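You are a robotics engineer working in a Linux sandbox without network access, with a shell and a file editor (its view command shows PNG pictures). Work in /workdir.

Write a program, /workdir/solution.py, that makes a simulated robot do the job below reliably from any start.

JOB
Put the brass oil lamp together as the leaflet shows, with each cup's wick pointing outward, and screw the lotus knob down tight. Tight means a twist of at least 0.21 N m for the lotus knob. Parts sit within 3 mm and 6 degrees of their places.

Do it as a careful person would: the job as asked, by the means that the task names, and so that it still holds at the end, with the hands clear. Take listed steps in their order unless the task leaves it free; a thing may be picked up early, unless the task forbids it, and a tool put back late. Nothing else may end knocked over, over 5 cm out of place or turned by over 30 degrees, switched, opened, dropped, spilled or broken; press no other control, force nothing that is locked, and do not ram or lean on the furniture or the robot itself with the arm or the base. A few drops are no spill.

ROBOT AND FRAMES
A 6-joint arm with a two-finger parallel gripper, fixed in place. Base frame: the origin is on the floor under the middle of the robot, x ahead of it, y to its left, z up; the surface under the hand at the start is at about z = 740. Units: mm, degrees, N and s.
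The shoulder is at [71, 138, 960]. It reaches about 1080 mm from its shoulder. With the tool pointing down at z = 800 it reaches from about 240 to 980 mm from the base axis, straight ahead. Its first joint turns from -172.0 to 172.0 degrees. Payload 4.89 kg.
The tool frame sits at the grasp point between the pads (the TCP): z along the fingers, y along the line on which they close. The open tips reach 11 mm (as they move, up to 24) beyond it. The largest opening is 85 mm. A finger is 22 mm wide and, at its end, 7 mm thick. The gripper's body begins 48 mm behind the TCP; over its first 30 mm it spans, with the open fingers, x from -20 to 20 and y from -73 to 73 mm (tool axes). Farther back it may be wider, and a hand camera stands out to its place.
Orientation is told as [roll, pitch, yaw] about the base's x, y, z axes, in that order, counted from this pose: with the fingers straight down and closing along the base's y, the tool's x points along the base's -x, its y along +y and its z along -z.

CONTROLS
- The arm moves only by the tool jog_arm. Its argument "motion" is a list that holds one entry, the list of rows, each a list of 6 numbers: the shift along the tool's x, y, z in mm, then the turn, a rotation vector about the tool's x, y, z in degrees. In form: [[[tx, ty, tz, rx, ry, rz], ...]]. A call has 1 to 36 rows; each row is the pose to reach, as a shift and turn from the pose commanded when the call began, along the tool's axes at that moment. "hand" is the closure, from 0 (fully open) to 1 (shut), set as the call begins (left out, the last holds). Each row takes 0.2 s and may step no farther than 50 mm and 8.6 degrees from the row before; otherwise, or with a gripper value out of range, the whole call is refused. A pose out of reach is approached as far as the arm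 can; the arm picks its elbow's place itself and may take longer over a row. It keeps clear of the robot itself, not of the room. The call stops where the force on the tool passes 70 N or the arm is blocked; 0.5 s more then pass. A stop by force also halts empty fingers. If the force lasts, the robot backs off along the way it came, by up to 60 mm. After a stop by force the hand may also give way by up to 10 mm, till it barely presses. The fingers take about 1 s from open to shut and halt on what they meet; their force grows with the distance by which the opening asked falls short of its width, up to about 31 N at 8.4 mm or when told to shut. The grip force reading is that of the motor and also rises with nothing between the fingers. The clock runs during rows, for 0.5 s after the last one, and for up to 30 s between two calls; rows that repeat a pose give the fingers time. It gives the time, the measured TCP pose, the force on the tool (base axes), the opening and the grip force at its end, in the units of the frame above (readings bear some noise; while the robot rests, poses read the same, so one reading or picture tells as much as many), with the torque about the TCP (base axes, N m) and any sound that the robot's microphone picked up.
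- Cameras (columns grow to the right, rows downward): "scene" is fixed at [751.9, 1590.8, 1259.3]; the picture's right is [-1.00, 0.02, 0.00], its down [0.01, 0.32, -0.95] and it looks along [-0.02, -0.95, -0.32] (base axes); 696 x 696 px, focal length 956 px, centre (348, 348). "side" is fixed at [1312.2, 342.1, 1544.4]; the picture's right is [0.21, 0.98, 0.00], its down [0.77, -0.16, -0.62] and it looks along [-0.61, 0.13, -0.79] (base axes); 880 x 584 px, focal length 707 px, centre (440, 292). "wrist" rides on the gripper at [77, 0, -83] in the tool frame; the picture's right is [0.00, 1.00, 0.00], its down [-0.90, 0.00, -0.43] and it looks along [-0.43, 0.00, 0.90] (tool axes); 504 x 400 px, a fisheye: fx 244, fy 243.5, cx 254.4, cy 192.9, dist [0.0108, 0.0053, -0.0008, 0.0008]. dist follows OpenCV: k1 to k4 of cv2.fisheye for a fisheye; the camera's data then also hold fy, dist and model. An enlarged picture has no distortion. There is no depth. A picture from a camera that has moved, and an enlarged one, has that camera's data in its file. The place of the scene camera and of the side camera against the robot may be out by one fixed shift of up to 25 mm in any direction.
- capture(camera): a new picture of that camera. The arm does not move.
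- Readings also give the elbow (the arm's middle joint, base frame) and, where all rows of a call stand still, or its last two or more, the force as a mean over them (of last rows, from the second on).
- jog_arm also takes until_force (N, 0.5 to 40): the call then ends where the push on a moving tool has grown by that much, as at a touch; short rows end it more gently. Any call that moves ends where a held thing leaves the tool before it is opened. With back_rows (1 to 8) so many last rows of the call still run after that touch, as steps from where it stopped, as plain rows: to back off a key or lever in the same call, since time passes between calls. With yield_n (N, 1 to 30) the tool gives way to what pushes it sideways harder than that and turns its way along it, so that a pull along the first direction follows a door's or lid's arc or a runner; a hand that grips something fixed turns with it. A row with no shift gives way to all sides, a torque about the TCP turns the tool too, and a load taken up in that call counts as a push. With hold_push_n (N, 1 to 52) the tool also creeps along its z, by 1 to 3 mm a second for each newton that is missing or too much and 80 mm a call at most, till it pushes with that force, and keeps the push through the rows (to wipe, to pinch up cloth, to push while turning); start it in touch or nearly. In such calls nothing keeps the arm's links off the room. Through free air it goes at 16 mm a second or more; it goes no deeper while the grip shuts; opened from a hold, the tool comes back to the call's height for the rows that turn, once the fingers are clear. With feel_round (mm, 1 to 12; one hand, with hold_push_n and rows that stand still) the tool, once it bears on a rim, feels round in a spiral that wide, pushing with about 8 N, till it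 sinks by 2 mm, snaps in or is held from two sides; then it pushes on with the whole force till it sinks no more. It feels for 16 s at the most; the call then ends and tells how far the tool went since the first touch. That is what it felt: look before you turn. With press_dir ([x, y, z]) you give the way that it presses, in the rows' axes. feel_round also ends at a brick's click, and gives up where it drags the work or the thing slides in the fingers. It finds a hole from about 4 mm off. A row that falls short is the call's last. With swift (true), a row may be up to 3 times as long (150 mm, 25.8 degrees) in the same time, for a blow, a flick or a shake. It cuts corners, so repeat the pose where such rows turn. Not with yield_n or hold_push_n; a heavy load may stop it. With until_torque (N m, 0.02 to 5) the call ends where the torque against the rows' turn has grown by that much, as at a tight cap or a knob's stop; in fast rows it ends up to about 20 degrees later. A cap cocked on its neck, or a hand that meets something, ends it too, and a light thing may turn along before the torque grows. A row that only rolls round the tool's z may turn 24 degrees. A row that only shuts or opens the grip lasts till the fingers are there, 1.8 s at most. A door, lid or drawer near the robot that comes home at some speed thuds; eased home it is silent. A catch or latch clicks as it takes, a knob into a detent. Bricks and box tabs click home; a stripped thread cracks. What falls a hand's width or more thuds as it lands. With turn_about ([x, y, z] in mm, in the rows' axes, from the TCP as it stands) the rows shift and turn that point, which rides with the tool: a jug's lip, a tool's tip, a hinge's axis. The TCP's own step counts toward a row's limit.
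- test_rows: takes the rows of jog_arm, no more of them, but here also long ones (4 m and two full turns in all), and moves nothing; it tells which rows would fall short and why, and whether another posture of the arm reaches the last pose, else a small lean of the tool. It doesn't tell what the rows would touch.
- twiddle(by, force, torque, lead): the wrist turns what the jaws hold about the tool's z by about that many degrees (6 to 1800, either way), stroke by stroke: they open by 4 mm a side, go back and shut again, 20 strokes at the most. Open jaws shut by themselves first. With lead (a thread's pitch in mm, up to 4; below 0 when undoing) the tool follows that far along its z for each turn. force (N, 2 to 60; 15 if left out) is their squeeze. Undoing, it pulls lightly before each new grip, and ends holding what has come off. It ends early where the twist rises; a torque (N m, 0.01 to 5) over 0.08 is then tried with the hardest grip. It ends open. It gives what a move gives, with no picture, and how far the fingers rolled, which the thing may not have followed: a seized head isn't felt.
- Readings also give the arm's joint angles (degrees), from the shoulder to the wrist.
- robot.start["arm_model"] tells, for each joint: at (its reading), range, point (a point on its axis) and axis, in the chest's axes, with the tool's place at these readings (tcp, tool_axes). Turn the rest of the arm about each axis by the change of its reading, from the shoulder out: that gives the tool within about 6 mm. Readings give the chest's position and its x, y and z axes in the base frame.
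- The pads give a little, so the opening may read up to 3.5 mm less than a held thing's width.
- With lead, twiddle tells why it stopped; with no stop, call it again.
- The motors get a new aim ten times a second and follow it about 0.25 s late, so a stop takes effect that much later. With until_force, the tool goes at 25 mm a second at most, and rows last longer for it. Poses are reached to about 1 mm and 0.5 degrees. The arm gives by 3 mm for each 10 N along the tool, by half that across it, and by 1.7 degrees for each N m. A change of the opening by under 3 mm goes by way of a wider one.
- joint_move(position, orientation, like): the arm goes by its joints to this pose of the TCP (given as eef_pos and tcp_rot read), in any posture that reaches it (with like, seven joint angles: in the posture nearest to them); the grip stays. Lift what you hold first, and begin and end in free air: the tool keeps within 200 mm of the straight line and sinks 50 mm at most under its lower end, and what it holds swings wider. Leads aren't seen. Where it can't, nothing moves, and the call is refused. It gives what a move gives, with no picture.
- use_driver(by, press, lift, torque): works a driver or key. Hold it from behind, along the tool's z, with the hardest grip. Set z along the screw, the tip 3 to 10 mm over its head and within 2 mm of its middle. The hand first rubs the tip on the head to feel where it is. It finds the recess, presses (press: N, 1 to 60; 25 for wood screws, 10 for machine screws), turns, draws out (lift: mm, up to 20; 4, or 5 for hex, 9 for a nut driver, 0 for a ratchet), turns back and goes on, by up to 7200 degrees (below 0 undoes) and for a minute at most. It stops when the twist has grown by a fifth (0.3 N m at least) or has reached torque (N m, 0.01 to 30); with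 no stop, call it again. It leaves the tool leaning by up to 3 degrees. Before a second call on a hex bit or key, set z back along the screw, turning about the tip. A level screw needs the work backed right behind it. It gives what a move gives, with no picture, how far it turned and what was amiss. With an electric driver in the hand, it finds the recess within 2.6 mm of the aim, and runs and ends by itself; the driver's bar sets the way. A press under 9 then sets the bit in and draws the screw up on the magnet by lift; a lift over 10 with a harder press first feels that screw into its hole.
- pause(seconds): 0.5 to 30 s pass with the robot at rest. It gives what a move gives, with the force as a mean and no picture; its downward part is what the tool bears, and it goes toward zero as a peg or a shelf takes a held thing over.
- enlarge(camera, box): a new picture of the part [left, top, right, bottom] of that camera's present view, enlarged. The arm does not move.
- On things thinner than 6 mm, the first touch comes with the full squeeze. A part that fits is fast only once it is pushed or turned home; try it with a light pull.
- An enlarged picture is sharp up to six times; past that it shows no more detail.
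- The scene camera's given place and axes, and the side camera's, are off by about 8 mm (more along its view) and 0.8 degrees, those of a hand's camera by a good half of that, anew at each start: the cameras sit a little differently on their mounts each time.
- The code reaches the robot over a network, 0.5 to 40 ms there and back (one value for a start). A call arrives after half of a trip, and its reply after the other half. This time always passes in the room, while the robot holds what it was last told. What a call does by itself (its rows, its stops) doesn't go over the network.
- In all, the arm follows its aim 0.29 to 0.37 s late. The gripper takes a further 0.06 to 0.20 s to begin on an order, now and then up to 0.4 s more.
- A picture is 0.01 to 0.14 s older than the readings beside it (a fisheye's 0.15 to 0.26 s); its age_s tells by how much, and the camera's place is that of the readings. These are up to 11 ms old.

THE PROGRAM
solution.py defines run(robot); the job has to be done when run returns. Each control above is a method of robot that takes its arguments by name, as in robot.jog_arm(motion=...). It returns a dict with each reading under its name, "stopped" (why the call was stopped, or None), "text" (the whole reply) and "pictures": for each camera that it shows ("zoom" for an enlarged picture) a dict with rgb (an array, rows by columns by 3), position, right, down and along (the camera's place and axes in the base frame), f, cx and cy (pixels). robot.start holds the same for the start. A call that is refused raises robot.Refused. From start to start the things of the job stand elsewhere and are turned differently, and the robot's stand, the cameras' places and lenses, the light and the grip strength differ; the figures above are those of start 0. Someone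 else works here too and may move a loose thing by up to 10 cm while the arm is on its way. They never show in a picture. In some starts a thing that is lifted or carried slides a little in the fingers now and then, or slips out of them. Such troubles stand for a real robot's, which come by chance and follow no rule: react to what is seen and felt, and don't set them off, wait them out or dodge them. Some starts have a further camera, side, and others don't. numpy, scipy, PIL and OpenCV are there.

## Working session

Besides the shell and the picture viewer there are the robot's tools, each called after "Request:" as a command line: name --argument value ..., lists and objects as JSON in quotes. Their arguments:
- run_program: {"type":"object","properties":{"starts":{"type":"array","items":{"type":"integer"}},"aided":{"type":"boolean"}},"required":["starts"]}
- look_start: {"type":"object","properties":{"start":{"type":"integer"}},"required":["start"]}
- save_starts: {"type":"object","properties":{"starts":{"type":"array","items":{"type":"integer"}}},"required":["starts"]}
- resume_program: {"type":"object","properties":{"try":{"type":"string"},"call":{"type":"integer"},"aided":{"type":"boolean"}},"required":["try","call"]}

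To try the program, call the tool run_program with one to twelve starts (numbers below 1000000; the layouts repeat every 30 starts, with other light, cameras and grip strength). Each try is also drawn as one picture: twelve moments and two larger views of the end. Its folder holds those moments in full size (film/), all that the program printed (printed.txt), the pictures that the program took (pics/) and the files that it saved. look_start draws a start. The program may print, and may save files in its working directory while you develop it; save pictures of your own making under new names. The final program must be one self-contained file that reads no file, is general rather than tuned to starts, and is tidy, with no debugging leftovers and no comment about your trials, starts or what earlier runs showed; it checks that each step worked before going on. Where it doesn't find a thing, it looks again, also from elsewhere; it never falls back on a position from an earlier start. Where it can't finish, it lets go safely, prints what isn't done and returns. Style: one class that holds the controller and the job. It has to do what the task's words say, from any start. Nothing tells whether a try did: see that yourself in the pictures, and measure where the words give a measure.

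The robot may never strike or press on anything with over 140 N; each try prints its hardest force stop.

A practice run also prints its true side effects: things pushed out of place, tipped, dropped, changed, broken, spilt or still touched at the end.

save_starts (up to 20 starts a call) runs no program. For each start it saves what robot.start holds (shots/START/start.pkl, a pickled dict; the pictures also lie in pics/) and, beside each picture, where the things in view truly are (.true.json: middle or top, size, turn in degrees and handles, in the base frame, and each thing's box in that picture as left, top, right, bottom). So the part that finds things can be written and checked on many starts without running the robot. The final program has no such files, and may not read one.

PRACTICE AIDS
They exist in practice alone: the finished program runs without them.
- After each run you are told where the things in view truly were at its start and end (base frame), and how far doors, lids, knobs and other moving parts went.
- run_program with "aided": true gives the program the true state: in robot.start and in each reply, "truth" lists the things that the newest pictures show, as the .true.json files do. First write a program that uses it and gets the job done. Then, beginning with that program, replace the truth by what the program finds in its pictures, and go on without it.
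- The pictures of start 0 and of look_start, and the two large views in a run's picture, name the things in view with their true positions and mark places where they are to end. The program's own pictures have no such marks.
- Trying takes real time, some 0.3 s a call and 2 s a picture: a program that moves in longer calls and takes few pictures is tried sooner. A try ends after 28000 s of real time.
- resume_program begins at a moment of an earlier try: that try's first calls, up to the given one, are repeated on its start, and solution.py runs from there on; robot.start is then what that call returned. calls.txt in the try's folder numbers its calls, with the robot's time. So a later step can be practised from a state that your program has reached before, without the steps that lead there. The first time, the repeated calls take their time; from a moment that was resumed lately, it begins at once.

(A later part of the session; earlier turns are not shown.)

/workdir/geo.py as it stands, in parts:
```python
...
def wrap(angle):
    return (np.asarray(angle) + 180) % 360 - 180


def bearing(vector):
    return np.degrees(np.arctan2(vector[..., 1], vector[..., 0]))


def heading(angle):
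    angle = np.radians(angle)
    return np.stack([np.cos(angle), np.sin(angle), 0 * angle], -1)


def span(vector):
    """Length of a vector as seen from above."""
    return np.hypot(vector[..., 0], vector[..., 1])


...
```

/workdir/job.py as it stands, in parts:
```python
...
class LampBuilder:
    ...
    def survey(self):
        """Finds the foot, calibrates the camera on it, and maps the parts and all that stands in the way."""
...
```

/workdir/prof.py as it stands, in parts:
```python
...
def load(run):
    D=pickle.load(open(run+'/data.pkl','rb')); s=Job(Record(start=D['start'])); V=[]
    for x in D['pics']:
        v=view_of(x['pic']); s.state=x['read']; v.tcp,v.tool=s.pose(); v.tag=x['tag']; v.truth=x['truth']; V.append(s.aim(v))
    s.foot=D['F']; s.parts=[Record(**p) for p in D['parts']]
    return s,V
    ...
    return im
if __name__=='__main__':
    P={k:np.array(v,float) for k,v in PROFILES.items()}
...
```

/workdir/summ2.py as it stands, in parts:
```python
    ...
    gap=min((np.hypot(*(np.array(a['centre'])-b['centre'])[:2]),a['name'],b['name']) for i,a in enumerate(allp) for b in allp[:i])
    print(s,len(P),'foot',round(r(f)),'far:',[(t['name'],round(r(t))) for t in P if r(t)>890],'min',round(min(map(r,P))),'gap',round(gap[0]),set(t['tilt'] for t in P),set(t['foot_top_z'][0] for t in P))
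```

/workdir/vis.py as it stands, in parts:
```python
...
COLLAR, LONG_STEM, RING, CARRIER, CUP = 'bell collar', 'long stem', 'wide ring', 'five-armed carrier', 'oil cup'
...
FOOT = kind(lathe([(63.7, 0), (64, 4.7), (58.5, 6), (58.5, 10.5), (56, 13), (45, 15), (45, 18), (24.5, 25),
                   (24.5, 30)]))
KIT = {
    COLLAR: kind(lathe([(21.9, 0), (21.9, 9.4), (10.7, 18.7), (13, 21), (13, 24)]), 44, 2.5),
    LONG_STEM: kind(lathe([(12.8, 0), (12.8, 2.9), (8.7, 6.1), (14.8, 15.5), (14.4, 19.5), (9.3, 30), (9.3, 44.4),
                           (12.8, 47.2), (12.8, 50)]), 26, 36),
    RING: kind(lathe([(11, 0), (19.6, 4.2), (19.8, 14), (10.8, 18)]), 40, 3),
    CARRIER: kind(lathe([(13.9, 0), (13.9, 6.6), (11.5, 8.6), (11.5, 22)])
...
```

Request:
run_program --starts '[1,2,3,4,5,6,7,8,9,10]' --aided true

```text
start 1: the program ran to its end; ended at 86 s after 55 calls; force stops 0; side effects: none; picture: runs/015_start1/film.png
truly, at the start (base frame, mm): lamp foot middle [101.0, 806.0, 855.0], turned 176.0 degrees; bell collar middle [443.0, 861.0, 752.0], turned -105.0 degrees; long stem middle [361.0, 880.0, 765.0], turned 148.0 degrees; wide ring middle [285.0, 837.0, 749.0], turned 58.0 degrees; five-armed carrier middle [427.0, 623.0, 751.0], turned -180.0 degrees; short stem middle [199.0, 761.0, 758.0], turned -82.0 degrees; top bowl middle [261.0, 650.0, 753.0], turned -155.0 degrees; small bead middle [150.0, 613.0, 747.0], turned 165.0 degrees; oil cup middle [246.0, 915.0, 754.0], turned 91.0 degrees; oil cup middle [170.0, 679.0, 754.0], turned -80.0 degrees; oil cup middle [-63.0, 814.0, 754.0], turned -86.0 degrees; oil cup middle [-7.0, 563.0, 754.0], turned 77.0 degrees; oil cup middle [35.0, 670.0, 754.0], turned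 -59.0 degrees; lotus knob middle [-6.0, 790.0, 766.0], turned 94.0 degrees; leaflet middle [-310.0, 406.0, 873.0], turned -180.0 degrees; star die middle [-120.0, 595.0, 748.0], turned 0.0 degrees
truly, at the end (base frame, mm): lamp foot middle [101.0, 806.0, 855.0], turned 176.0 degrees; bell collar middle [443.0, 861.0, 752.0], turned -105.0 degrees; long stem middle [361.0, 880.0, 765.0], turned 148.0 degrees; wide ring middle [285.0, 837.0, 749.0], turned 58.0 degrees; five-armed carrier middle [427.0, 623.0, 751.0], turned -180.0 degrees; short stem middle [199.0, 761.0, 758.0], turned -82.0 degrees; top bowl middle [261.0, 650.0, 753.0], turned -155.0 degrees; small bead middle [150.0, 613.0, 747.0], turned 165.0 degrees; oil cup middle [246.0, 915.0, 754.0], turned 91.0 degrees; oil cup middle [170.0, 679.0, 754.0], turned -80.0 degrees; oil cup middle [-63.0, 814.0, 754.0], turned -86.0 degrees; oil cup middle [-7.0, 563.0, 754.0], turned 77.0 degrees; oil cup middle [35.0, 670.0, 754.0], turned -59.0 degrees; lotus knob middle [-6.0, 790.0, 766.0], turned 94.0 degrees; press barrel middle [-130.0, 765.0, 768.0], turned 0.0 degrees; brass die middle [-140.0, 855.0, 748.0], turned 0.0 degrees
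[100.5 805.6 739.7] 13 16 86.3 []

start 2: the program ran to its end; ended at 79 s after 55 calls; force stops 0; side effects: none; picture: runs/015_start2/film.png
truly, at the start (base frame, mm): lamp foot middle [316.0, 813.0, 855.0], turned 176.0 degrees; bell collar middle [432.0, 844.0, 752.0], turned 35.0 degrees; long stem middle [448.0, 737.0, 765.0], turned 142.0 degrees; wide ring middle [534.0, 873.0, 749.0], turned 55.0 degrees; five-armed carrier middle [503.0, 616.0, 751.0], turned 10.0 degrees; short stem middle [275.0, 510.0, 758.0], turned 124.0 degrees; top bowl middle [355.0, 662.0, 753.0], turned -101.0 degrees; small bead middle [75.0, 632.0, 747.0], turned 179.0 degrees; oil cup middle [245.0, 698.0, 754.0], turned 138.0 degrees; oil cup middle [156.0, 742.0, 754.0], turned -74.0 degrees; oil cup middle [-17.0, 789.0, 754.0], turned -80.0 degrees; oil cup middle [153.0, 611.0, 754.0], turned 99.0 degrees; oil cup middle [200.0, 832.0, 754.0], turned 0.0 degrees; lotus knob middle [44.0, 748.0, 766.0], turned 84.0 degrees; wooden piston middle [-80.0, 630.0, 776.0], turned 0.0 degrees; star die middle [-70.0, 545.0, 748.0], turned 0.0 degrees
truly, at the end (base frame, mm): lamp foot middle [316.0, 813.0, 855.0], turned 176.0 degrees; bell collar middle [432.0, 844.0, 752.0], turned 35.0 degrees; long stem middle [448.0, 737.0, 765.0], turned 142.0 degrees; wide ring middle [534.0, 873.0, 749.0], turned 55.0 degrees; five-armed carrier middle [503.0, 616.0, 751.0], turned 10.0 degrees; short stem middle [275.0, 510.0, 758.0], turned 124.0 degrees; top bowl middle [355.0, 662.0, 753.0], turned -101.0 degrees; small bead middle [75.0, 632.0, 747.0], turned 179.0 degrees; oil cup middle [245.0, 698.0, 754.0], turned 138.0 degrees; oil cup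 middle [156.0, 742.0, 754.0], turned -74.0 degrees; oil cup middle [-17.0, 789.0, 754.0], turned -80.0 degrees; oil cup middle [153.0, 611.0, 754.0], turned 99.0 degrees; oil cup middle [200.0, 832.0, 754.0], turned 0.0 degrees; lotus knob middle [44.0, 748.0, 766.0], turned 84.0 degrees
[316.5 813.6 739.9] 13 16 78.8 []

start 3: the program ran to its end; ended at 82 s after 55 calls; force stops 0; side effects: none; picture: runs/015_start3/film.png
truly, at the start (base frame, mm): lamp foot middle [193.0, 773.0, 855.0], turned -42.0 degrees; bell collar middle [405.0, 814.0, 752.0], turned -52.0 degrees; long stem middle [371.0, 726.0, 765.0], turned 66.0 degrees; wide ring middle [437.0, 727.0, 749.0], turned -4.0 degrees; five-armed carrier middle [368.0, 576.0, 751.0], turned 175.0 degrees; short stem middle [249.0, 643.0, 758.0], turned 118.0 degrees; top bowl middle [179.0, 549.0, 753.0], turned 179.0 degrees; small bead middle [25.0, 619.0, 747.0], turned 129.0 degrees; oil cup middle [49.0, 841.0, 754.0], turned -123.0 degrees; oil cup middle [-1.0, 751.0, 754.0], turned 52.0 degrees; oil cup middle [-39.0, 553.0, 754.0], turned -12.0 degrees; oil cup middle [-84.0, 779.0, 754.0], turned -90.0 degrees; oil cup middle [40.0, 527.0, 754.0], turned -84.0 degrees; lotus knob middle [-56.0, 660.0, 766.0], turned -124.0 degrees; leaflet middle [161.0, 362.0, 873.0], turned 178.0 degrees; star die middle [-170.0, 545.0, 748.0], turned 0.0 degrees
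truly, at the end (base frame, mm): lamp foot middle [193.0, 773.0, 855.0], turned -42.0 degrees; bell collar middle [405.0, 814.0, 752.0], turned -52.0 degrees; long stem middle [371.0, 726.0, 765.0], turned 66.0 degrees; wide ring middle [437.0, 727.0, 749.0], turned -4.0 degrees; five-armed carrier middle [368.0, 576.0, 751.0], turned 175.0 degrees; short stem middle [249.0, 643.0, 758.0], turned 118.0 degrees; top bowl middle [179.0, 549.0, 753.0], turned 179.0 degrees; small bead middle [25.0, 619.0, 747.0], turned 129.0 degrees; oil cup middle [49.0, 841.0, 754.0], turned -123.0 degrees; oil cup middle [-1.0, 751.0, 754.0], turned 52.0 degrees; oil cup middle [-39.0, 553.0, 754.0], turned -12.0 degrees; oil cup middle [-84.0, 779.0, 754.0], turned -90.0 degrees; oil cup middle [40.0, 527.0, 754.0], turned -84.0 degrees; lotus knob middle [-56.0, 660.0, 766.0], turned -124.0 degrees
[193.2 772.7 739.9] 13 16 82.4 []

start 4: the program ran to its end; ended at 84 s after 55 calls; force stops 0; side effects: none; picture: runs/015_start4/film.png
truly, at the start (base frame, mm): lamp foot middle [252.0, 767.0, 855.0], turned -175.0 degrees; bell collar middle [303.0, 885.0, 752.0], turned 144.0 degrees; long stem middle [374.0, 814.0, 765.0], turned -123.0 degrees; wide ring middle [495.0, 785.0, 749.0], turned -34.0 degrees; five-armed carrier middle [447.0, 653.0, 751.0], turned 180.0 degrees; short stem middle [387.0, 754.0, 758.0], turned 164.0 degrees; top bowl middle [293.0, 613.0, 753.0], turned -56.0 degrees; small bead middle [82.0, 565.0, 747.0], turned 93.0 degrees; oil cup middle [176.0, 931.0, 754.0], turned -3.0 degrees; oil cup middle [174.0, 614.0, 754.0], turned 132.0 degrees; oil cup middle [21.0, 790.0, 754.0], turned -4.0 degrees; oil cup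 middle [104.0, 860.0, 754.0], turned -141.0 degrees; oil cup middle [37.0, 711.0, 754.0], turned -136.0 degrees; lotus knob middle [-67.0, 792.0, 766.0], turned 65.0 degrees; leaflet middle [-310.0, 406.0, 873.0], turned 180.0 degrees; star die middle [-120.0, 595.0, 748.0], turned 0.0 degrees
truly, at the end (base frame, mm): lamp foot middle [252.0, 767.0, 855.0], turned -175.0 degrees; bell collar middle [303.0, 885.0, 752.0], turned 144.0 degrees; long stem middle [442.0, 869.0, 765.0], turned -122.0 degrees; wide ring middle [495.0, 785.0, 749.0], turned -34.0 degrees; five-armed carrier middle [447.0, 653.0, 751.0], turned 180.0 degrees; short stem middle [387.0, 754.0, 758.0], turned 164.0 degrees; top bowl middle [293.0, 613.0, 753.0], turned -56.0 degrees; small bead middle [82.0, 565.0, 747.0], turned 93.0 degrees; oil cup middle [176.0, 931.0, 754.0], turned -3.0 degrees; oil cup middle [174.0, 614.0, 754.0], turned 132.0 degrees; oil cup middle [21.0, 790.0, 754.0], turned -4.0 degrees; oil cup middle [104.0, 860.0, 754.0], turned -141.0 degrees; oil cup middle [37.0, 711.0, 754.0], turned -136.0 degrees; lotus knob middle [-67.0, 792.0, 766.0], turned 65.0 degrees; leaflet middle [257.0, 415.0, 873.0], turned 179.0 degrees
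[251.7 767.6 739.9] 13 16 84.2 []

start 5: the program ran to its end; ended at 82 s after 55 calls; force stops 0; side effects: none; picture: runs/015_start5/film.png
truly, at the start (base frame, mm): lamp foot middle [403.0, 776.0, 855.0], turned -180.0 degrees; bell collar middle [488.0, 903.0, 752.0], turned -60.0 degrees; long stem middle [548.0, 739.0, 765.0], turned -129.0 degrees; wide ring middle [325.0, 561.0, 749.0], turned -86.0 degrees; five-armed carrier middle [492.0, 607.0, 751.0], turned -166.0 degrees; short stem middle [420.0, 882.0, 758.0], turned 114.0 degrees; top bowl middle [279.0, 648.0, 753.0], turned -172.0 degrees; small bead middle [2.0, 713.0, 747.0], turned 88.0 degrees; oil cup middle [201.0, 874.0, 754.0], turned -24.0 degrees; oil cup middle [83.0, 763.0, 754.0], turned 130.0 degrees; oil cup middle [204.0, 779.0, 754.0], turned 35.0 degrees; oil cup middle [139.0, 559.0, 754.0], turned 132.0 degrees; oil cup middle [32.0, 598.0, 754.0], turned 162.0 degrees; lotus knob middle [119.0, 697.0, 766.0], turned -73.0 degrees; leaflet middle [220.0, 402.0, 873.0], turned 180.0 degrees; star die middle [-70.0, 595.0, 748.0], turned 0.0 degrees
truly, at the end (base frame, mm): lamp foot middle [378.0, 731.0, 855.0], turned -165.0 degrees; bell collar middle [488.0, 903.0, 752.0], turned -60.0 degrees; long stem middle [548.0, 739.0, 765.0], turned -129.0 degrees; wide ring middle [325.0, 561.0, 749.0], turned -86.0 degrees; five-armed carrier middle [492.0, 607.0, 751.0], turned -166.0 degrees; short stem middle [420.0, 882.0, 758.0], turned 114.0 degrees; top bowl middle [279.0, 648.0, 753.0], turned -172.0 degrees; small bead middle [2.0, 713.0, 747.0], turned 88.0 degrees; oil cup middle [201.0, 874.0, 754.0], turned -24.0 degrees;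 oil cup middle [83.0, 763.0, 754.0], turned 130.0 degrees; oil cup middle [204.0, 779.0, 754.0], turned 35.0 degrees; oil cup middle [139.0, 559.0, 754.0], turned 132.0 degrees; oil cup middle [32.0, 598.0, 754.0], turned 162.0 degrees; lotus knob middle [119.0, 697.0, 766.0], turned -73.0 degrees
[403.7 776.2 740. ] 13 15 82.4 []

start 6: the program ran to its end; ended at 61 s after 47 calls; force stops 0; side effects: none; picture: runs/015_start6/film.png
truly, at the start (base frame, mm): lamp foot middle [619.0, -171.0, 855.0], turned -27.0 degrees; bell collar middle [851.0, -270.0, 752.0], turned -164.0 degrees; long stem middle [820.0, -393.0, 765.0], turned -148.0 degrees; wide ring middle [710.0, -305.0, 749.0], turned 155.0 degrees; five-armed carrier middle [551.0, -426.0, 751.0], turned 111.0 degrees; short stem middle [755.0, -190.0, 758.0], turned -74.0 degrees; top bowl middle [528.0, 25.0, 753.0], turned 90.0 degrees; small bead middle [601.0, 90.0, 747.0], turned 132.0 degrees; oil cup middle [687.0, -25.0, 754.0], turned -2.0 degrees; oil cup middle [756.0, -5.0, 754.0], turned -83.0 degrees; oil cup middle [843.0, -135.0, 754.0], turned 65.0 degrees; oil cup middle [761.0, 78.0, 754.0], turned -6.0 degrees; oil cup middle [756.0, -376.0, 754.0], turned -86.0 degrees; lotus knob middle [845.0, 67.0, 766.0], turned 154.0 degrees; wooden piston middle [630.0, 180.0, 776.0], turned -90.0 degrees; press barrel middle [715.0, 180.0, 768.0], turned -90.0 degrees
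truly, at the end (base frame, mm): lamp foot middle [619.0, -171.0, 855.0], turned -27.0 degrees; bell collar middle [851.0, -270.0, 752.0], turned -164.0 degrees; long stem middle [820.0, -393.0, 765.0], turned -148.0 degrees; wide ring middle [710.0, -305.0, 749.0], turned 155.0 degrees; five-armed carrier middle [551.0, -426.0, 751.0], turned 111.0 degrees; short stem middle [755.0, -190.0, 758.0], turned -74.0 degrees; top bowl middle [528.0, 25.0, 753.0], turned 90.0 degrees; small bead middle [601.0, 90.0, 747.0], turned 132.0 degrees; oil cup middle [687.0, -25.0, 754.0], turned -2.0 degrees; oil cup middle [756.0, -5.0, 754.0], turned -83.0 degrees; oil cup middle [843.0, -135.0, 754.0], turned 65.0 degrees; oil cup middle [761.0, 78.0, 754.0], turned -6.0 degrees; oil cup middle [756.0, -376.0, 754.0], turned -86.0 degrees; lotus knob middle [845.0, 67.0, 766.0], turned 154.0 degrees; leaflet middle [335.0, -214.0, 873.0], turned 91.0 degrees; star die middle [545.0, 170.0, 748.0], turned -90.0 degrees
[ 619.3 -171.6  739.8] 13 16 61.5 []

start 7: the program ran to its end; ended at 88 s after 55 calls; force stops 0; side effects: none; picture: runs/015_start7/film.png
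truly, at the start (base frame, mm): lamp foot middle [299.0, 748.0, 855.0], turned -179.0 degrees; bell collar middle [164.0, 844.0, 752.0], turned 178.0 degrees; long stem middle [402.0, 832.0, 765.0], turned -83.0 degrees; wide ring middle [472.0, 755.0, 749.0], turned 68.0 degrees; five-armed carrier middle [474.0, 644.0, 751.0], turned 3.0 degrees; short stem middle [531.0, 843.0, 758.0], turned 167.0 degrees; top bowl middle [276.0, 571.0, 753.0], turned -18.0 degrees; small bead middle [395.0, 530.0, 747.0], turned -5.0 degrees; oil cup middle [214.0, 928.0, 754.0], turned -134.0 degrees; oil cup middle [49.0, 831.0, 754.0], turned 80.0 degrees; oil cup middle [336.0, 885.0, 754.0], turned 69.0 degrees; oil cup middle [-12.0, 871.0, 754.0], turned -97.0 degrees; oil cup middle [124.0, 624.0, 754.0], turned 106.0 degrees; lotus knob middle [64.0, 590.0, 766.0], turned 39.0 degrees; leaflet middle [350.0, 394.0, 873.0], turned 180.0 degrees
truly, at the end (base frame, mm): lamp foot middle [299.0, 748.0, 855.0], turned -179.0 degrees; bell collar middle [164.0, 844.0, 752.0], turned 178.0 degrees; long stem middle [402.0, 832.0, 765.0], turned -83.0 degrees; wide ring middle [472.0, 755.0, 749.0], turned 68.0 degrees; five-armed carrier middle [474.0, 644.0, 751.0], turned 3.0 degrees; short stem middle [531.0, 843.0, 758.0], turned 167.0 degrees; top bowl middle [276.0, 571.0, 753.0], turned -18.0 degrees; small bead middle [395.0, 530.0, 747.0], turned -5.0 degrees; oil cup middle [214.0, 928.0, 754.0], turned -134.0 degrees; oil cup middle [49.0, 831.0, 754.0], turned 80.0 degrees; oil cup middle [336.0, 885.0, 754.0], turned 69.0 degrees; oil cup middle [-12.0, 871.0, 754.0], turned -97.0 degrees; oil cup middle [124.0, 624.0, 754.0], turned 106.0 degrees; lotus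 knob middle [64.0, 590.0, 766.0], turned 39.0 degrees; leaflet middle [350.0, 394.0, 873.0], turned 180.0 degrees
[298.8 748.2 739.9] 13 16 87.5 []

start 8: the program ran to its end; ended at 89 s after 55 calls; force stops 0; side effects: none; picture: runs/015_start8/film.png
truly, at the start (base frame, mm): lamp foot middle [615.0, 470.0, 855.0], turned -39.0 degrees; bell collar middle [903.0, 319.0, 752.0], turned -110.0 degrees; long stem middle [828.0, 461.0, 765.0], turned 162.0 degrees; wide ring middle [805.0, 252.0, 749.0], turned -68.0 degrees; five-armed carrier middle [698.0, 155.0, 751.0], turned 138.0 degrees; short stem middle [976.0, 305.0, 758.0], turned 17.0 degrees; top bowl middle [561.0, 290.0, 753.0], turned -48.0 degrees; small bead middle [463.0, 436.0, 747.0], turned 74.0 degrees; oil cup middle [754.0, 382.0, 754.0], turned 101.0 degrees; oil cup middle [556.0, 657.0, 754.0], turned 167.0 degrees; oil cup middle [512.0, 565.0, 754.0], turned -129.0 degrees; oil cup middle [440.0, 500.0, 754.0], turned 48.0 degrees; oil cup middle [754.0, 488.0, 754.0], turned -42.0 degrees; lotus knob middle [389.0, 539.0, 766.0], turned 122.0 degrees; star die middle [301.0, 541.0, 748.0], turned -45.0 degrees; wooden piston middle [354.0, 608.0, 776.0], turned -45.0 degrees
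truly, at the end (base frame, mm): lamp foot middle [615.0, 470.0, 855.0], turned -39.0 degrees; bell collar middle [903.0, 319.0, 752.0], turned -110.0 degrees; long stem middle [828.0, 461.0, 765.0], turned 162.0 degrees; wide ring middle [805.0, 252.0, 749.0], turned -68.0 degrees; five-armed carrier middle [698.0, 155.0, 751.0], turned 138.0 degrees; short stem middle [976.0, 305.0, 758.0], turned 17.0 degrees; top bowl middle [561.0, 290.0, 753.0], turned -48.0 degrees; small bead middle [463.0, 436.0, 747.0], turned 74.0 degrees; oil cup middle [754.0, 382.0, 754.0], turned 101.0 degrees; oil cup middle [556.0, 657.0, 754.0], turned 167.0 degrees; oil cup middle [512.0, 565.0, 754.0], turned -129.0 degrees; oil cup middle [440.0, 500.0, 754.0], turned 48.0 degrees; oil cup middle [754.0, 488.0, 754.0], turned -42.0 degrees; lotus knob middle [389.0, 539.0, 766.0], turned 122.0 degrees; press barrel middle [414.0, 668.0, 768.0], turned -45.0 degrees; brass die middle [470.0, 739.0, 748.0], turned -45.0 degrees
[615.1 470.5 739.9] 13 16 89.2 []

start 9: the program ran to its end; ended at 85 s after 55 calls; force stops 0; side effects: none; picture: runs/015_start9/film.png
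truly, at the start (base frame, mm): lamp foot middle [300.0, 705.0, 855.0], turned -180.0 degrees; bell collar middle [259.0, 850.0, 752.0], turned -91.0 degrees; long stem middle [487.0, 736.0, 765.0], turned -5.0 degrees; wide ring middle [420.0, 783.0, 749.0], turned -83.0 degrees; five-armed carrier middle [481.0, 563.0, 751.0], turned 171.0 degrees; short stem middle [470.0, 841.0, 758.0], turned -155.0 degrees; top bowl middle [328.0, 528.0, 753.0], turned -46.0 degrees; small bead middle [186.0, 647.0, 747.0], turned -43.0 degrees; oil cup middle [25.0, 638.0, 754.0], turned 111.0 degrees; oil cup middle [36.0, 772.0, 754.0], turned -120.0 degrees; oil cup middle [47.0, 493.0, 754.0], turned 46.0 degrees; oil cup middle [193.0, 805.0, 754.0], turned 88.0 degrees; oil cup middle [204.0, 530.0, 754.0], turned -45.0 degrees; lotus knob middle [121.0, 760.0, 766.0], turned -36.0 degrees; star die middle [-70.0, 545.0, 748.0], turned 0.0 degrees; leaflet middle [334.0, 341.0, 873.0], turned 175.0 degrees
truly, at the end (base frame, mm): lamp foot middle [300.0, 705.0, 855.0], turned -180.0 degrees; bell collar middle [259.0, 850.0, 752.0], turned -91.0 degrees; long stem middle [487.0, 736.0, 765.0], turned -5.0 degrees; wide ring middle [420.0, 783.0, 749.0], turned -83.0 degrees; five-armed carrier middle [481.0, 563.0, 751.0], turned 171.0 degrees; short stem middle [470.0, 841.0, 758.0], turned -155.0 degrees; top bowl middle [328.0, 528.0, 753.0], turned -46.0 degrees; small bead middle [186.0, 647.0, 747.0], turned -43.0 degrees; oil cup middle [25.0, 638.0, 754.0], turned 111.0 degrees; oil cup middle [36.0, 772.0, 754.0], turned -120.0 degrees; oil cup middle [47.0, 493.0, 754.0], turned 46.0 degrees; oil cup middle [193.0, 805.0, 754.0], turned 88.0 degrees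; oil cup middle [204.0, 530.0, 754.0], turned -45.0 degrees; lotus knob middle [121.0, 760.0, 766.0], turned -36.0 degrees; leaflet middle [334.0, 341.0, 873.0], turned 175.0 degrees
[300.  704.9 740. ] 13 16 85.1 []

start 10: the program ran to its end; ended at 87 s after 55 calls; force stops 0; side effects: none; picture: runs/015_start10/film.png
truly, at the start (base frame, mm): lamp foot middle [339.0, 698.0, 855.0], turned 173.0 degrees; bell collar middle [476.0, 859.0, 752.0], turned 0.0 degrees; long stem middle [552.0, 817.0, 765.0], turned 37.0 degrees; wide ring middle [392.0, 833.0, 749.0], turned 69.0 degrees; five-armed carrier middle [530.0, 592.0, 751.0], turned 83.0 degrees; short stem middle [582.0, 742.0, 758.0], turned -46.0 degrees; top bowl middle [352.0, 545.0, 753.0], turned 60.0 degrees; small bead middle [93.0, 544.0, 747.0], turned 48.0 degrees; oil cup middle [196.0, 806.0, 754.0], turned 142.0 degrees; oil cup middle [487.0, 746.0, 754.0], turned -133.0 degrees; oil cup middle [155.0, 591.0, 754.0], turned -116.0 degrees; oil cup middle [281.0, 845.0, 754.0], turned 22.0 degrees; oil cup middle [153.0, 672.0, 754.0], turned 58.0 degrees; lotus knob middle [235.0, 589.0, 766.0], turned -57.0 degrees; leaflet middle [358.0, 353.0, 873.0], turned 173.0 degrees
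truly, at the end (base frame, mm): lamp foot middle [339.0, 698.0, 855.0], turned 173.0 degrees; bell collar middle [476.0, 859.0, 752.0], turned 0.0 degrees; long stem middle [552.0, 817.0, 765.0], turned 37.0 degrees; wide ring middle [392.0, 833.0, 749.0], turned 69.0 degrees; five-armed carrier middle [530.0, 592.0, 751.0], turned 83.0 degrees; short stem middle [582.0, 742.0, 758.0], turned -46.0 degrees; top bowl middle [352.0, 545.0, 753.0], turned 60.0 degrees; small bead middle [93.0, 544.0, 747.0], turned 48.0 degrees; oil cup middle [196.0, 806.0, 754.0], turned 142.0 degrees; oil cup middle [487.0, 746.0, 754.0], turned -133.0 degrees; oil cup middle [155.0, 591.0, 754.0], turned -116.0 degrees; oil cup middle [281.0, 845.0, 754.0], turned 22.0 degrees; oil cup middle [153.0, 672.0, 754.0], turned 58.0 degrees; lotus knob middle [235.0, 589.0, 766.0], turned -57.0 degrees; leaflet middle [358.0, 353.0, 873.0], turned 173.0 degrees
[339.5 697.6 739.8] 13 15 87.2 []
```

```bash
cd /workdir; cat > when.py <<'E'
import pickle,sys,numpy as np
d=pickle.load(open(sys.argv[1]+'/tape.pkl','rb'))
name=sys.argv[2]
for i,(n,k,r) in enumerate(d['log']):
    t=[t['centre'] for t in r.get('truth') or [] if t['name']==name]
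    print(i,n,r.get('clock'),r.get('eef_pos'),r.get('tcp_rot'),t)
E
python3 when.py runs/015_start5 'lamp foot' | sed -n 28,56p; python3 when.py runs/015_start4 'long stem' | sed -n 28,56p
```

```text
27 jog_arm 34.7 [353.3, 708.7, 1090.6] [-0.1, -7.9, -83.4] [[403.0, 776.0, 855.0]]
28 capture None None None [[403.0, 776.0, 855.0]]
29 enlarge None None None [[403.0, 776.0, 855.0]]
30 jog_arm 36.3 [307.9, 704.8, 1075.1] [-0.1, -8.0, -83.3] [[403.0, 776.0, 855.0]]
31 capture None None None [[403.0, 776.0, 855.0]]
32 jog_arm 45.5 [390.0, 780.5, 998.9] [0.0, -36.1, -24.2] [[398.0, 698.0, 855.0]]
33 enlarge None None None [[398.0, 698.0, 855.0]]
34 capture None None None [[398.0, 698.0, 855.0]]
35 jog_arm 50.0 [397.6, 763.7, 1000.9] [0.1, -36.2, 65.9] [[398.0, 698.0, 855.0]]
36 enlarge None None None [[398.0, 698.0, 855.0]]
37 capture None None None [[398.0, 698.0, 855.0]]
38 jog_arm 54.5 [416.5, 770.2, 1000.1] [-0.1, -35.9, 156.5] [[398.0, 698.0, 855.0]]
39 enlarge None None None [[398.0, 698.0, 855.0]]
40 capture None None None [[398.0, 698.0, 855.0]]
41 jog_arm 57.0 [477.0, 743.5, 856.2] [0.0, -36.1, 156.0] [[398.0, 698.0, 855.0]]
42 enlarge None None None [[398.0, 698.0, 855.0]]
43 capture None None None [[398.0, 698.0, 855.0]]
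44 jog_arm 62.5 [346.9, 717.2, 859.4] [1.4, -35.9, 45.3] [[296.0, 739.0, 864.0]]
45 enlarge None None None [[296.0, 739.0, 864.0]]
46 capture None None None [[296.0, 739.0, 864.0]]
47 jog_arm 66.3 [332.2, 810.6, 846.9] [-0.5, -36.8, -23.3] [[322.0, 806.0, 845.0]]
48 enlarge None None None [[322.0, 806.0, 845.0]]
49 capture None None None [[322.0, 806.0, 845.0]]
50 jog_arm 69.2 [331.4, 844.2, 845.8] [0.0, -0.3, -43.9] [[327.0, 792.0, 855.0]]
51 enlarge None None None [[327.0, 792.0, 855.0]]
52 jog_arm 79.3 [468.0, 755.2, 980.7] [-0.1, -0.1, 120.3] [[378.0, 731.0, 855.0]]
53 jog_arm 82.4 [502.3, 769.7, 845.4] [0.5, -0.1, 176.3] [[378.0, 731.0, 855.0]]
54 enlarge None None None [[378.0, 731.0, 855.0]]
27 jog_arm 34.4 [228.3, 745.2, 1089.4] [-0.3, -8.1, -74.0] [[374.0, 814.0, 765.0]]
28 capture None None None [[374.0, 814.0, 765.0]]
29 enlarge None None None [[374.0, 814.0, 765.0]]
30 jog_arm 35.9 [183.3, 732.5, 1075.4] [0.2, -8.0, -73.5] [[374.0, 814.0, 765.0]]
31 capture None None None [[374.0, 814.0, 765.0]]
32 jog_arm 44.8 [239.1, 774.4, 1000.1] [-0.4, -35.9, -34.1] [[374.0, 814.0, 765.0]]
33 enlarge None None None [[374.0, 814.0, 765.0]]
34 capture None None None [[374.0, 814.0, 765.0]]
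35 jog_arm 49.9 [248.1, 754.4, 1000.3] [-0.2, -36.2, 76.3] [[374.0, 814.0, 765.0]]
36 enlarge None None None [[374.0, 814.0, 765.0]]
37 capture None None None [[374.0, 814.0, 765.0]]
38 jog_arm 55.0 [266.8, 769.0, 999.6] [-0.2, -36.2, -174.0] [[374.0, 814.0, 765.0]]
39 enlarge None None None [[374.0, 814.0, 765.0]]
40 capture None None None [[374.0, 814.0, 765.0]]
41 jog_arm 57.5 [329.5, 761.2, 855.2] [-0.1, -35.8, 176.0] [[374.0, 814.0, 765.0]]
42 enlarge None None None [[374.0, 814.0, 765.0]]
43 capture None None None [[374.0, 814.0, 765.0]]
44 jog_arm 63.8 [199.2, 710.8, 855.6] [0.0, -35.7, 45.9] [[374.0, 814.0, 765.0]]
45 enlarge None None None [[374.0, 814.0, 765.0]]
46 capture None None None [[374.0, 814.0, 765.0]]
47 jog_arm 67.9 [184.6, 812.0, 854.3] [0.2, -36.4, -34.2] [[374.0, 814.0, 765.0]]
48 enlarge None None None [[374.0, 814.0, 765.0]]
49 capture None None None [[374.0, 814.0, 765.0]]
50 jog_arm 70.6 [180.2, 837.1, 845.6] [-0.1, 0.3, -43.9] [[374.0, 814.0, 765.0]]
51 enlarge None None None [[374.0, 814.0, 765.0]]
52 jog_arm 80.4 [171.9, 817.5, 956.2] [-0.1, 0.0, 117.9] [[374.0, 814.0, 765.0]]
53 jog_arm 84.2 [349.1, 794.4, 844.3] [0.4, -0.2, -163.9] [[442.0, 869.0, 765.0]]
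54 enlarge None None None [[442.0, 869.0, 765.0]]
```

```bash
cd /workdir && python3 -c "
import pickle
d=pickle.load(open('runs/015_start5/tape.pkl','rb'))
for i in (0,1,3,32,44):
    n,k,r=d['log'][i]
    print(n,{c:(p['rgb'].shape,p.get('age_s')) for c,p in r.get('pictures',{}).items()}, r.keys())
print(d['log'][44][2]['text'])
print(d['log'][47][2]['text'])
"; ls runs/015_start5/pics | head -20; head -5 runs/015_start5/calls.txt
```

```text
jog_arm {} dict_keys(['stopped', 'text', 'clock', 'eef_pos', 'tcp_rot', 'wrist_force', 'wrist_torque', 'gripper_width', 'grasp_force', 'joint angles', 'elbow', "joints allow a turn about the tool's z of", 'chest position', 'chest axes', 'truth', 'pictures'])
jog_arm {} dict_keys(['stopped', 'text', 'clock', 'eef_pos', 'tcp_rot', 'wrist_force', 'wrist_torque', 'gripper_width', 'grasp_force', 'joint angles', 'elbow', "joints allow a turn about the tool's z of", 'chest position', 'chest axes', 'truth', 'pictures'])
capture {'wrist': ((400, 504, 3), 0.175)} dict_keys(['stopped', 'text', 'taken', 'truth', 'pictures'])
jog_arm {} dict_keys(['stopped', 'text', 'clock', 'eef_pos', 'tcp_rot', 'wrist_force', 'mean force', 'wrist_torque', 'gripper_width', 'grasp_force', 'joint angles', 'elbow', "joints allow a turn about the tool's z of", 'chest position', 'chest axes', 'truth', 'pictures'])
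jog_arm {} dict_keys(['stopped', 'text', 'clock', 'eef_pos', 'tcp_rot', 'wrist_force', 'mean force', 'wrist_torque', 'gripper_width', 'grasp_force', 'joint angles', 'elbow', "joints allow a turn about the tool's z of", 'chest position', 'chest axes', 'truth', 'pictures'])
clock: 62.5
eef_pos: [346.9, 717.2, 859.4]
tcp_rot: [1.4, -35.9, 45.3]
wrist_force: [0.6, -0.7, 9.1]
mean force: [1.09, -0.65, 8.93]
wrist_torque: [0.25, 0.49, 0.04]
gripper_width: 85.0
grasp_force: 0.3
joint angles: [60.6, 40.6, 0.0, 96.1, 171.9, 97.5, 12.4]
elbow: [190.7, 245.6, 1280.7]
joints allow a turn about the tool's z of: [160.0, -180.0]
chest position: [-0.2, -0.5, 960.2]
chest axes: [[1.0, 0.0, 0.0001], [0.0, 1.0, 0.0003], [-0.0001, -0.0003, 1.0]]
clock: 66.3
eef_pos: [332.2, 810.6, 846.9]
tcp_rot: [-0.5, -36.8, -23.3]
wrist_force: [-0.4, -0.7, 0.8]
mean force: [0.01, -1.23, 0.95]
wrist_torque: [0.07, 0.05, 0.0]
gripper_width: 85.0
grasp_force: 0.1
joint angles: [72.1, 66.0, 0.0, 36.4, 97.6, 126.6, 97.2]
elbow: [175.9, 371.5, 1132.8]
joints allow a turn about the tool's z of: [70.0, -270.0]
chest position: [-0.1, -0.3, 960.2]
chest axes: [[1.0, 0.0, 0.0], [0.0, 1.0, 0.0001], [0.0, -0.0001, 1.0]]
000_scene.json
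000_scene.png
000_side.json
000_side.png
000_wrist.json
000_wrist.png
005_wrist.json
005_wrist.png
006_zoom.json
006_zoom.png
008_wrist.json
008_wrist.png
011_wrist.json
011_wrist.png
012_zoom.json
012_zoom.png
014_wrist.json
014_wrist.png
016_wrist.json
016_wrist.png
1 1.3 s jog_arm
2 7.9 s jog_arm
3 10.7 s jog_arm
4 10.8 s capture
5 10.9 s enlarge
```

View /workdir/runs/015_start5/film.png

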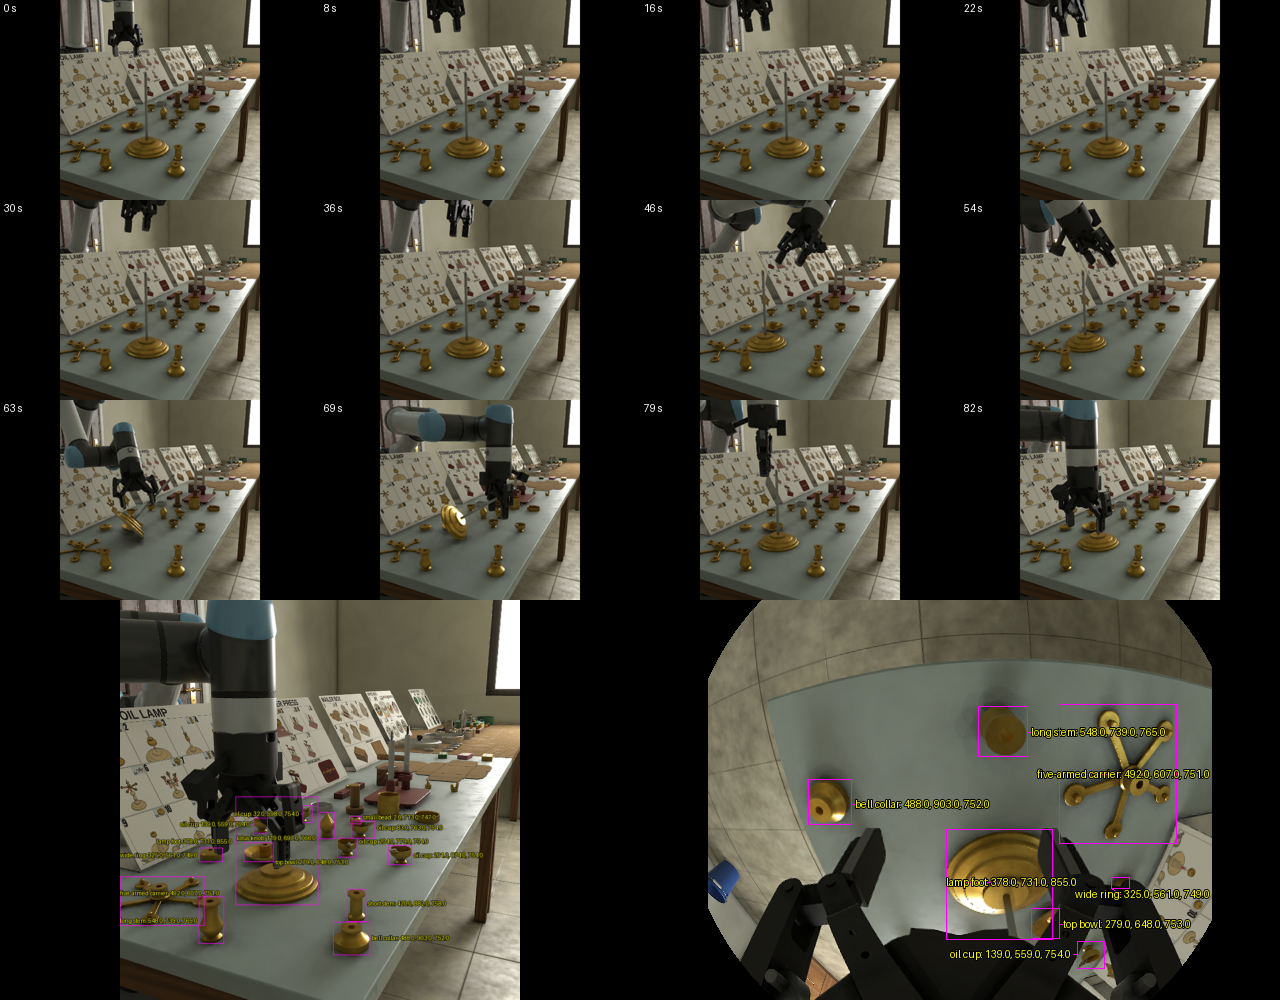

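```bash
cd /workdir
cat > replay.py <<'E'
import pickle,sys,numpy as np
exec(open('geo.py').read()+open('vis.py').read()+open('job.py').read())
class Replay:
    Refused=Exception
    def __init__(s,d): s.start=d['start']; s.log=d['log']; s.i=0
    def __getattr__(s,n):
        def call(**k):
            m,_,r=s.log[s.i]; s.i+=1
            assert m==n,(s.i,m,n)
            return r
        return call
def origin(t):
    c=np.array(t['centre']); c[2]=t['foot_top_z'][0]
    if t['name']==CARRIER: c-=6*heading(t['yaw']-90)
    if t['name']==CUP: c-=6.5*heading(t['yaw'])
    return c
if __name__=='__main__':
  for run in sys.argv[1:]:
    d=pickle.load(open(run+'/tape.pkl','rb')); s=LampBuilder(Replay(d))
    try: s.survey()
    except AssertionError as e: print(run,'assert',e); continue
    print(run)
    for p in s.loose:
        t=min(d['truth'],key=lambda t:span(origin(t)-p.place))
        e=span(origin(t)-p.place); sc=sorted(((round(f[2],2),n) for n,f in p.fits.items()),reverse=True)[:2]
        dy=wrap(bearing(p.axes[:,0])-t['yaw']) if p.name==CUP else (bearing(p.axes[:,0])-t['yaw']+90+36)%72-36 if p.name==CARRIER else 0
        if (p.name and (p.name!=t['name'] or e>2 or abs(dy)>6)) or (not p.name and t['name'] in KIT and e<20) or (p.name and (sc[0][1]!=p.name or sc[1][0]>.85*sc[0][0])):
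            print('  ','BAD' if p.name!=t['name'] else 'ok ',p.name,'|',t['name'],round(e,1),round(float(dy)),sc)
    print('   unnamed',[(min(d['truth'],key=lambda t:span(origin(t)-p.place))['name'],round(max(f[2] for f in p.fits.values()),2)) for p in s.loose if not p.name], 'min named',round(min(p.fits[p.name][2] for p in s.loose if p.name),2))
    pickle.dump({k:v for k,v in s.__dict__.items() if k!='robot'},open(run+'/map.pkl','wb'))
E
time python3 replay.py runs/014_start0 runs/015_start{1,2,3,4,6,7,8,9,10} 2>&1 | sed 's/np.float64//g'
```

```text
runs/014_start0
   ok  oil cup | oil cup 2.2 154 [((0.5), 'oil cup'), ((0.26), 'small bead')]
   ok  bell collar | bell collar 0.0 0 [((0.49), 'bell collar'), ((0.44), 'wide ring')]
   ok  oil cup | oil cup 0.3 148 [((0.46), 'oil cup'), ((0.23), 'lotus knob')]
   ok  oil cup | oil cup 1.2 -132 [((0.46), 'oil cup'), ((0.24), 'small bead')]
   ok  oil cup | oil cup 1.8 79 [((0.4), 'oil cup'), ((0.25), 'lotus knob')]
   ok  oil cup | oil cup 0.2 17 [((0.4), 'oil cup'), ((0.24), 'lotus knob')]
   unnamed [('press barrel', (0.38)), ('star die', (0.35)), ('wooden piston', (0.33)), ('press barrel', (0.28))] min named 0.4
runs/015_start1
   ok  oil cup | oil cup 0.9 -25 [((0.59), 'oil cup'), ((0.32), 'lotus knob')]
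   ok  oil cup | oil cup 0.6 129 [((0.56), 'oil cup'), ((0.25), 'wide ring')]
   ok  oil cup | oil cup 0.8 63 [((0.53), 'oil cup'), ((0.27), 'lotus knob')]
   ok  bell collar | bell collar 4.0 0 [((0.47), 'wide ring'), ((0.44), 'bell collar')]
   unnamed [('press barrel', (0.37)), ('wooden piston', (0.3)), ('brass die', (0.25))] min named 0.44
runs/015_start2
   ok  oil cup | oil cup 0.7 -46 [((0.55), 'oil cup'), ((0.31), 'lotus knob')]
   ok  oil cup | oil cup 0.5 51 [((0.53), 'oil cup'), ((0.24), 'lotus knob')]
   BAD wide ring | bell collar 2.5 0 [((0.48), 'bell collar'), ((0.47), 'wide ring')]
   BAD bell collar | press barrel 1.4 0 [((0.48), 'bell collar'), ((0.34), 'wide ring')]
   ok  oil cup | oil cup 2.4 68 [((0.48), 'oil cup'), ((0.3), 'wide ring')]
   ok  oil cup | oil cup 0.4 -20 [((0.48), 'oil cup'), ((0.24), 'lotus knob')]
   BAD None | wide ring 0.6 0 [((0.46), 'wide ring'), ((0.29), 'oil cup')]
   ok  lotus knob | lotus knob 2.4 0 [((0.4), 'lotus knob'), ((0.28), 'long stem')]
   unnamed [('wide ring', (0.46)), ('wooden piston', (0.37)), ('brass die', (0.2))] min named 0.4
runs/015_start3
   BAD wide ring | bell collar 2.3 0 [((0.55), 'wide ring'), ((0.45), 'bell collar')]
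   ok  oil cup | oil cup 1.8 146 [((0.52), 'oil cup'), ((0.29), 'wide ring')]
   ok  oil cup | oil cup 1.6 82 [((0.51), 'oil cup'), ((0.27), 'wide ring')]
   ok  oil cup | oil cup 1.4 90 [((0.48), 'oil cup'), ((0.28), 'lotus knob')]
   ok  lotus knob | lotus knob 2.8 0 [((0.47), 'lotus knob'), ((0.38), 'small bead')]
   BAD oil cup | wide ring 5.4 4 [((0.45), 'wide ring'), ((0.29), 'oil cup')]
   ok  oil cup | oil cup 1.4 -68 [((0.45), 'oil cup'), ((0.24), 'wide ring')]
   BAD bell collar | press barrel 1.0 0 [((0.41), 'bell collar'), ((0.34), 'wide ring')]
   BAD None | oil cup 18.0 0 [((0.37), 'wide ring'), ((0.27), 'long stem')]
   unnamed [('oil cup', (0.37)), ('star die', (0.33)), ('brass die', (0.23))] min named 0.29
runs/015_start4
   BAD long stem | short stem 61.9 0 [((0.63), 'long stem'), ((0.39), 'small bead')]
   ok  oil cup | oil cup 1.2 148 [((0.61), 'oil cup'), ((0.26), 'lotus knob')]
   ok  oil cup | oil cup 1.1 -74 [((0.55), 'oil cup'), ((0.29), 'lotus knob')]
   ok  oil cup | oil cup 0.6 -60 [((0.52), 'oil cup'), ((0.28), 'lotus knob')]
   ok  oil cup | oil cup 1.2 -19 [((0.51), 'oil cup'), ((0.27), 'wide ring')]
   ok  oil cup | oil cup 1.7 100 [((0.5), 'oil cup'), ((0.25), 'lotus knob')]
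   unnamed [('press barrel', (0.38)), ('wooden piston', (0.35)), ('brass die', (0.27))] min named 0.43
runs/015_start6
   ok  oil cup | oil cup 1.6 -113 [((0.63), 'oil cup'), ((0.35), 'wide ring')]
   ok  oil cup | oil cup 1.1 -157 [((0.61), 'oil cup'), ((0.31), 'small bead')]
   BAD oil cup | bell collar 8.7 164 [((0.52), 'wide ring'), ((0.41), 'bell collar')]
   ok  oil cup | oil cup 1.4 121 [((0.51), 'oil cup'), ((0.33), 'wide ring')]
   BAD bell collar | press barrel 2.6 0 [((0.45), 'bell collar'), ((0.33), 'wide ring')]
   BAD None | oil cup 15.6 0 [((0.29), 'wide ring'), ((0.27), 'lotus knob')]
   unnamed [('wooden piston', (0.34)), ('oil cup', (0.29)), ('press barrel', (0.28))] min named 0.26
runs/015_start7
   ok  oil cup | oil cup 1.4 -104 [((0.56), 'oil cup'), ((0.29), 'lotus knob')]
   ok  oil cup | oil cup 1.4 78 [((0.5), 'oil cup'), ((0.33), 'wide ring')]
   BAD wide ring | bell collar 1.2 0 [((0.5), 'wide ring'), ((0.44), 'bell collar')]
   BAD None | wide ring 1.8 0 [((0.48), 'wide ring'), ((0.26), 'oil cup')]
   ok  oil cup | oil cup 0.8 152 [((0.44), 'oil cup'), ((0.19), 'lotus knob')]
   ok  oil cup | oil cup 0.6 -51 [((0.44), 'oil cup'), ((0.3), 'lotus knob')]
   BAD bell collar | press barrel 0.5 0 [((0.43), 'bell collar'), ((0.35), 'wide ring')]
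   ok  oil cup | oil cup 1.4 73 [((0.41), 'oil cup'), ((0.26), 'lotus knob')]
   unnamed [('wide ring', (0.48)), ('wooden piston', (0.28)), ('brass die', (0.27))] min named 0.41
runs/015_start8
   ok  oil cup | oil cup 0.8 -21 [((0.56), 'oil cup'), ((0.27), 'lotus knob')]
   ok  oil cup | oil cup 1.5 123 [((0.56), 'oil cup'), ((0.28), 'lotus knob')]
   ok  oil cup | oil cup 1.2 42 [((0.53), 'oil cup'), ((0.28), 'lotus knob')]
   BAD wide ring | bell collar 2.2 0 [((0.51), 'wide ring'), ((0.44), 'bell collar')]
   ok  oil cup | oil cup 0.9 67 [((0.5), 'oil cup'), ((0.2), 'wide ring')]
   BAD None | wide ring 2.4 0 [((0.48), 'wide ring'), ((0.23), 'oil cup')]
   BAD bell collar | press barrel 1.5 0 [((0.42), 'bell collar'), ((0.3), 'wide ring')]
   unnamed [('wide ring', (0.48)), ('wooden piston', (0.35)), ('brass die', (0.21))] min named 0.42
runs/015_start9
   ok  oil cup | oil cup 1.5 111 [((0.55), 'oil cup'), ((0.28), 'lotus knob')]
   ok  oil cup | oil cup 1.9 100 [((0.53), 'oil cup'), ((0.27), 'wide ring')]
   ok  oil cup | oil cup 1.7 -110 [((0.47), 'oil cup'), ((0.32), 'wide ring')]
   ok  oil cup | oil cup 0.6 -123 [((0.42), 'oil cup'), ((0.2), 'small bead')]
   ok  oil cup | oil cup 1.1 -13 [((0.38), 'oil cup'), ((0.31), 'wide ring')]
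   unnamed [('press barrel', (0.4)), ('wooden piston', (0.31)), ('brass die', (0.25))] min named 0.38
runs/015_start10
   ok  long stem | long stem 0.6 0 [((0.55), 'long stem'), ((0.47), 'small bead')]
   BAD None | bell collar 3.5 0 [((0.51), 'wide ring'), ((0.38), 'bell collar')]
   ok  oil cup | oil cup 1.7 163 [((0.48), 'oil cup'), ((0.26), 'small bead')]
   ok  oil cup | oil cup 1.6 -178 [((0.48), 'oil cup'), ((0.22), 'small bead')]
   BAD bell collar | press barrel 0.4 0 [((0.45), 'bell collar'), ((0.36), 'wide ring')]
   ok  oil cup | oil cup 0.2 -20 [((0.45), 'oil cup'), ((0.3), 'lotus knob')]
   ok  oil cup | oil cup 0.6 -79 [((0.42), 'oil cup'), ((0.28), 'lotus knob')]
   ok  oil cup | oil cup 0.6 -73 [((0.4), 'oil cup'), ((0.23), 'lotus knob')]
   unnamed [('bell collar', (0.51)), ('brass die', (0.28))] min named 0.4
real	3m58.854s
user	3m51.504s
sys	0m7.992s
```

```bash
cd /workdir && python3 -c "
import pickle,cv2,numpy as np
d=pickle.load(open('runs/008_start16/data.pkl','rb'))
print(d.keys()); 
P=d['pics']; print([p['tag'] for p in P])
ims=[cv2.resize(p['pic']['rgb'],(300,300)) for p in P if 'cup' in str(p['tag'])][:8]
print([p['pic']['rgb'].shape for p in P if 'cup' in str(p['tag'])][:2])
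while len(ims)%4: ims.append(ims[0]*0)
cv2.imwrite('v/a.png',np.vstack([np.hstack(ims[i:i+4]) for i in range(0,len(ims),4)])[...,::-1])
"
```

```text
dict_keys(['pics', 'start', 'F', 'parts', 'clutter'])
['a', 'foot', 'b', 'a', 'foot', 'b', 'a', 'foot', 'b', 'a', 'foot', 'b', 'a', 'foot', 'b', 'a', 'foot', 'b', 'raw', 'foot', 'tip', 'raw', 'foot', 'tip', 'raw', 'foot', 'tip', 'raw', 'foot', 'tip', 'raw', 'foot', 'tip', 'raw', 'foot', 'tip', ('bell collar', 0), ('bell collar', 0), ('long stem', 1), ('wide ring', 2), ('five-armed carrier', 3), ('five-armed carrier', 3), ('five-armed carrier', 3), ('top bowl', 5), ('top bowl', 5), ('top bowl', 5), ('small bead', 6), ('oil cup', 7), ('oil cup', 7), ('oil cup', 7), ('oil cup', 7), ('oil cup', 8), ('oil cup', 8), ('lotus knob', 12), ('lotus knob', 12), ('lotus knob', 12), ('lotus knob', 12)]
[(504, 504, 3), (504, 504, 3)]
```

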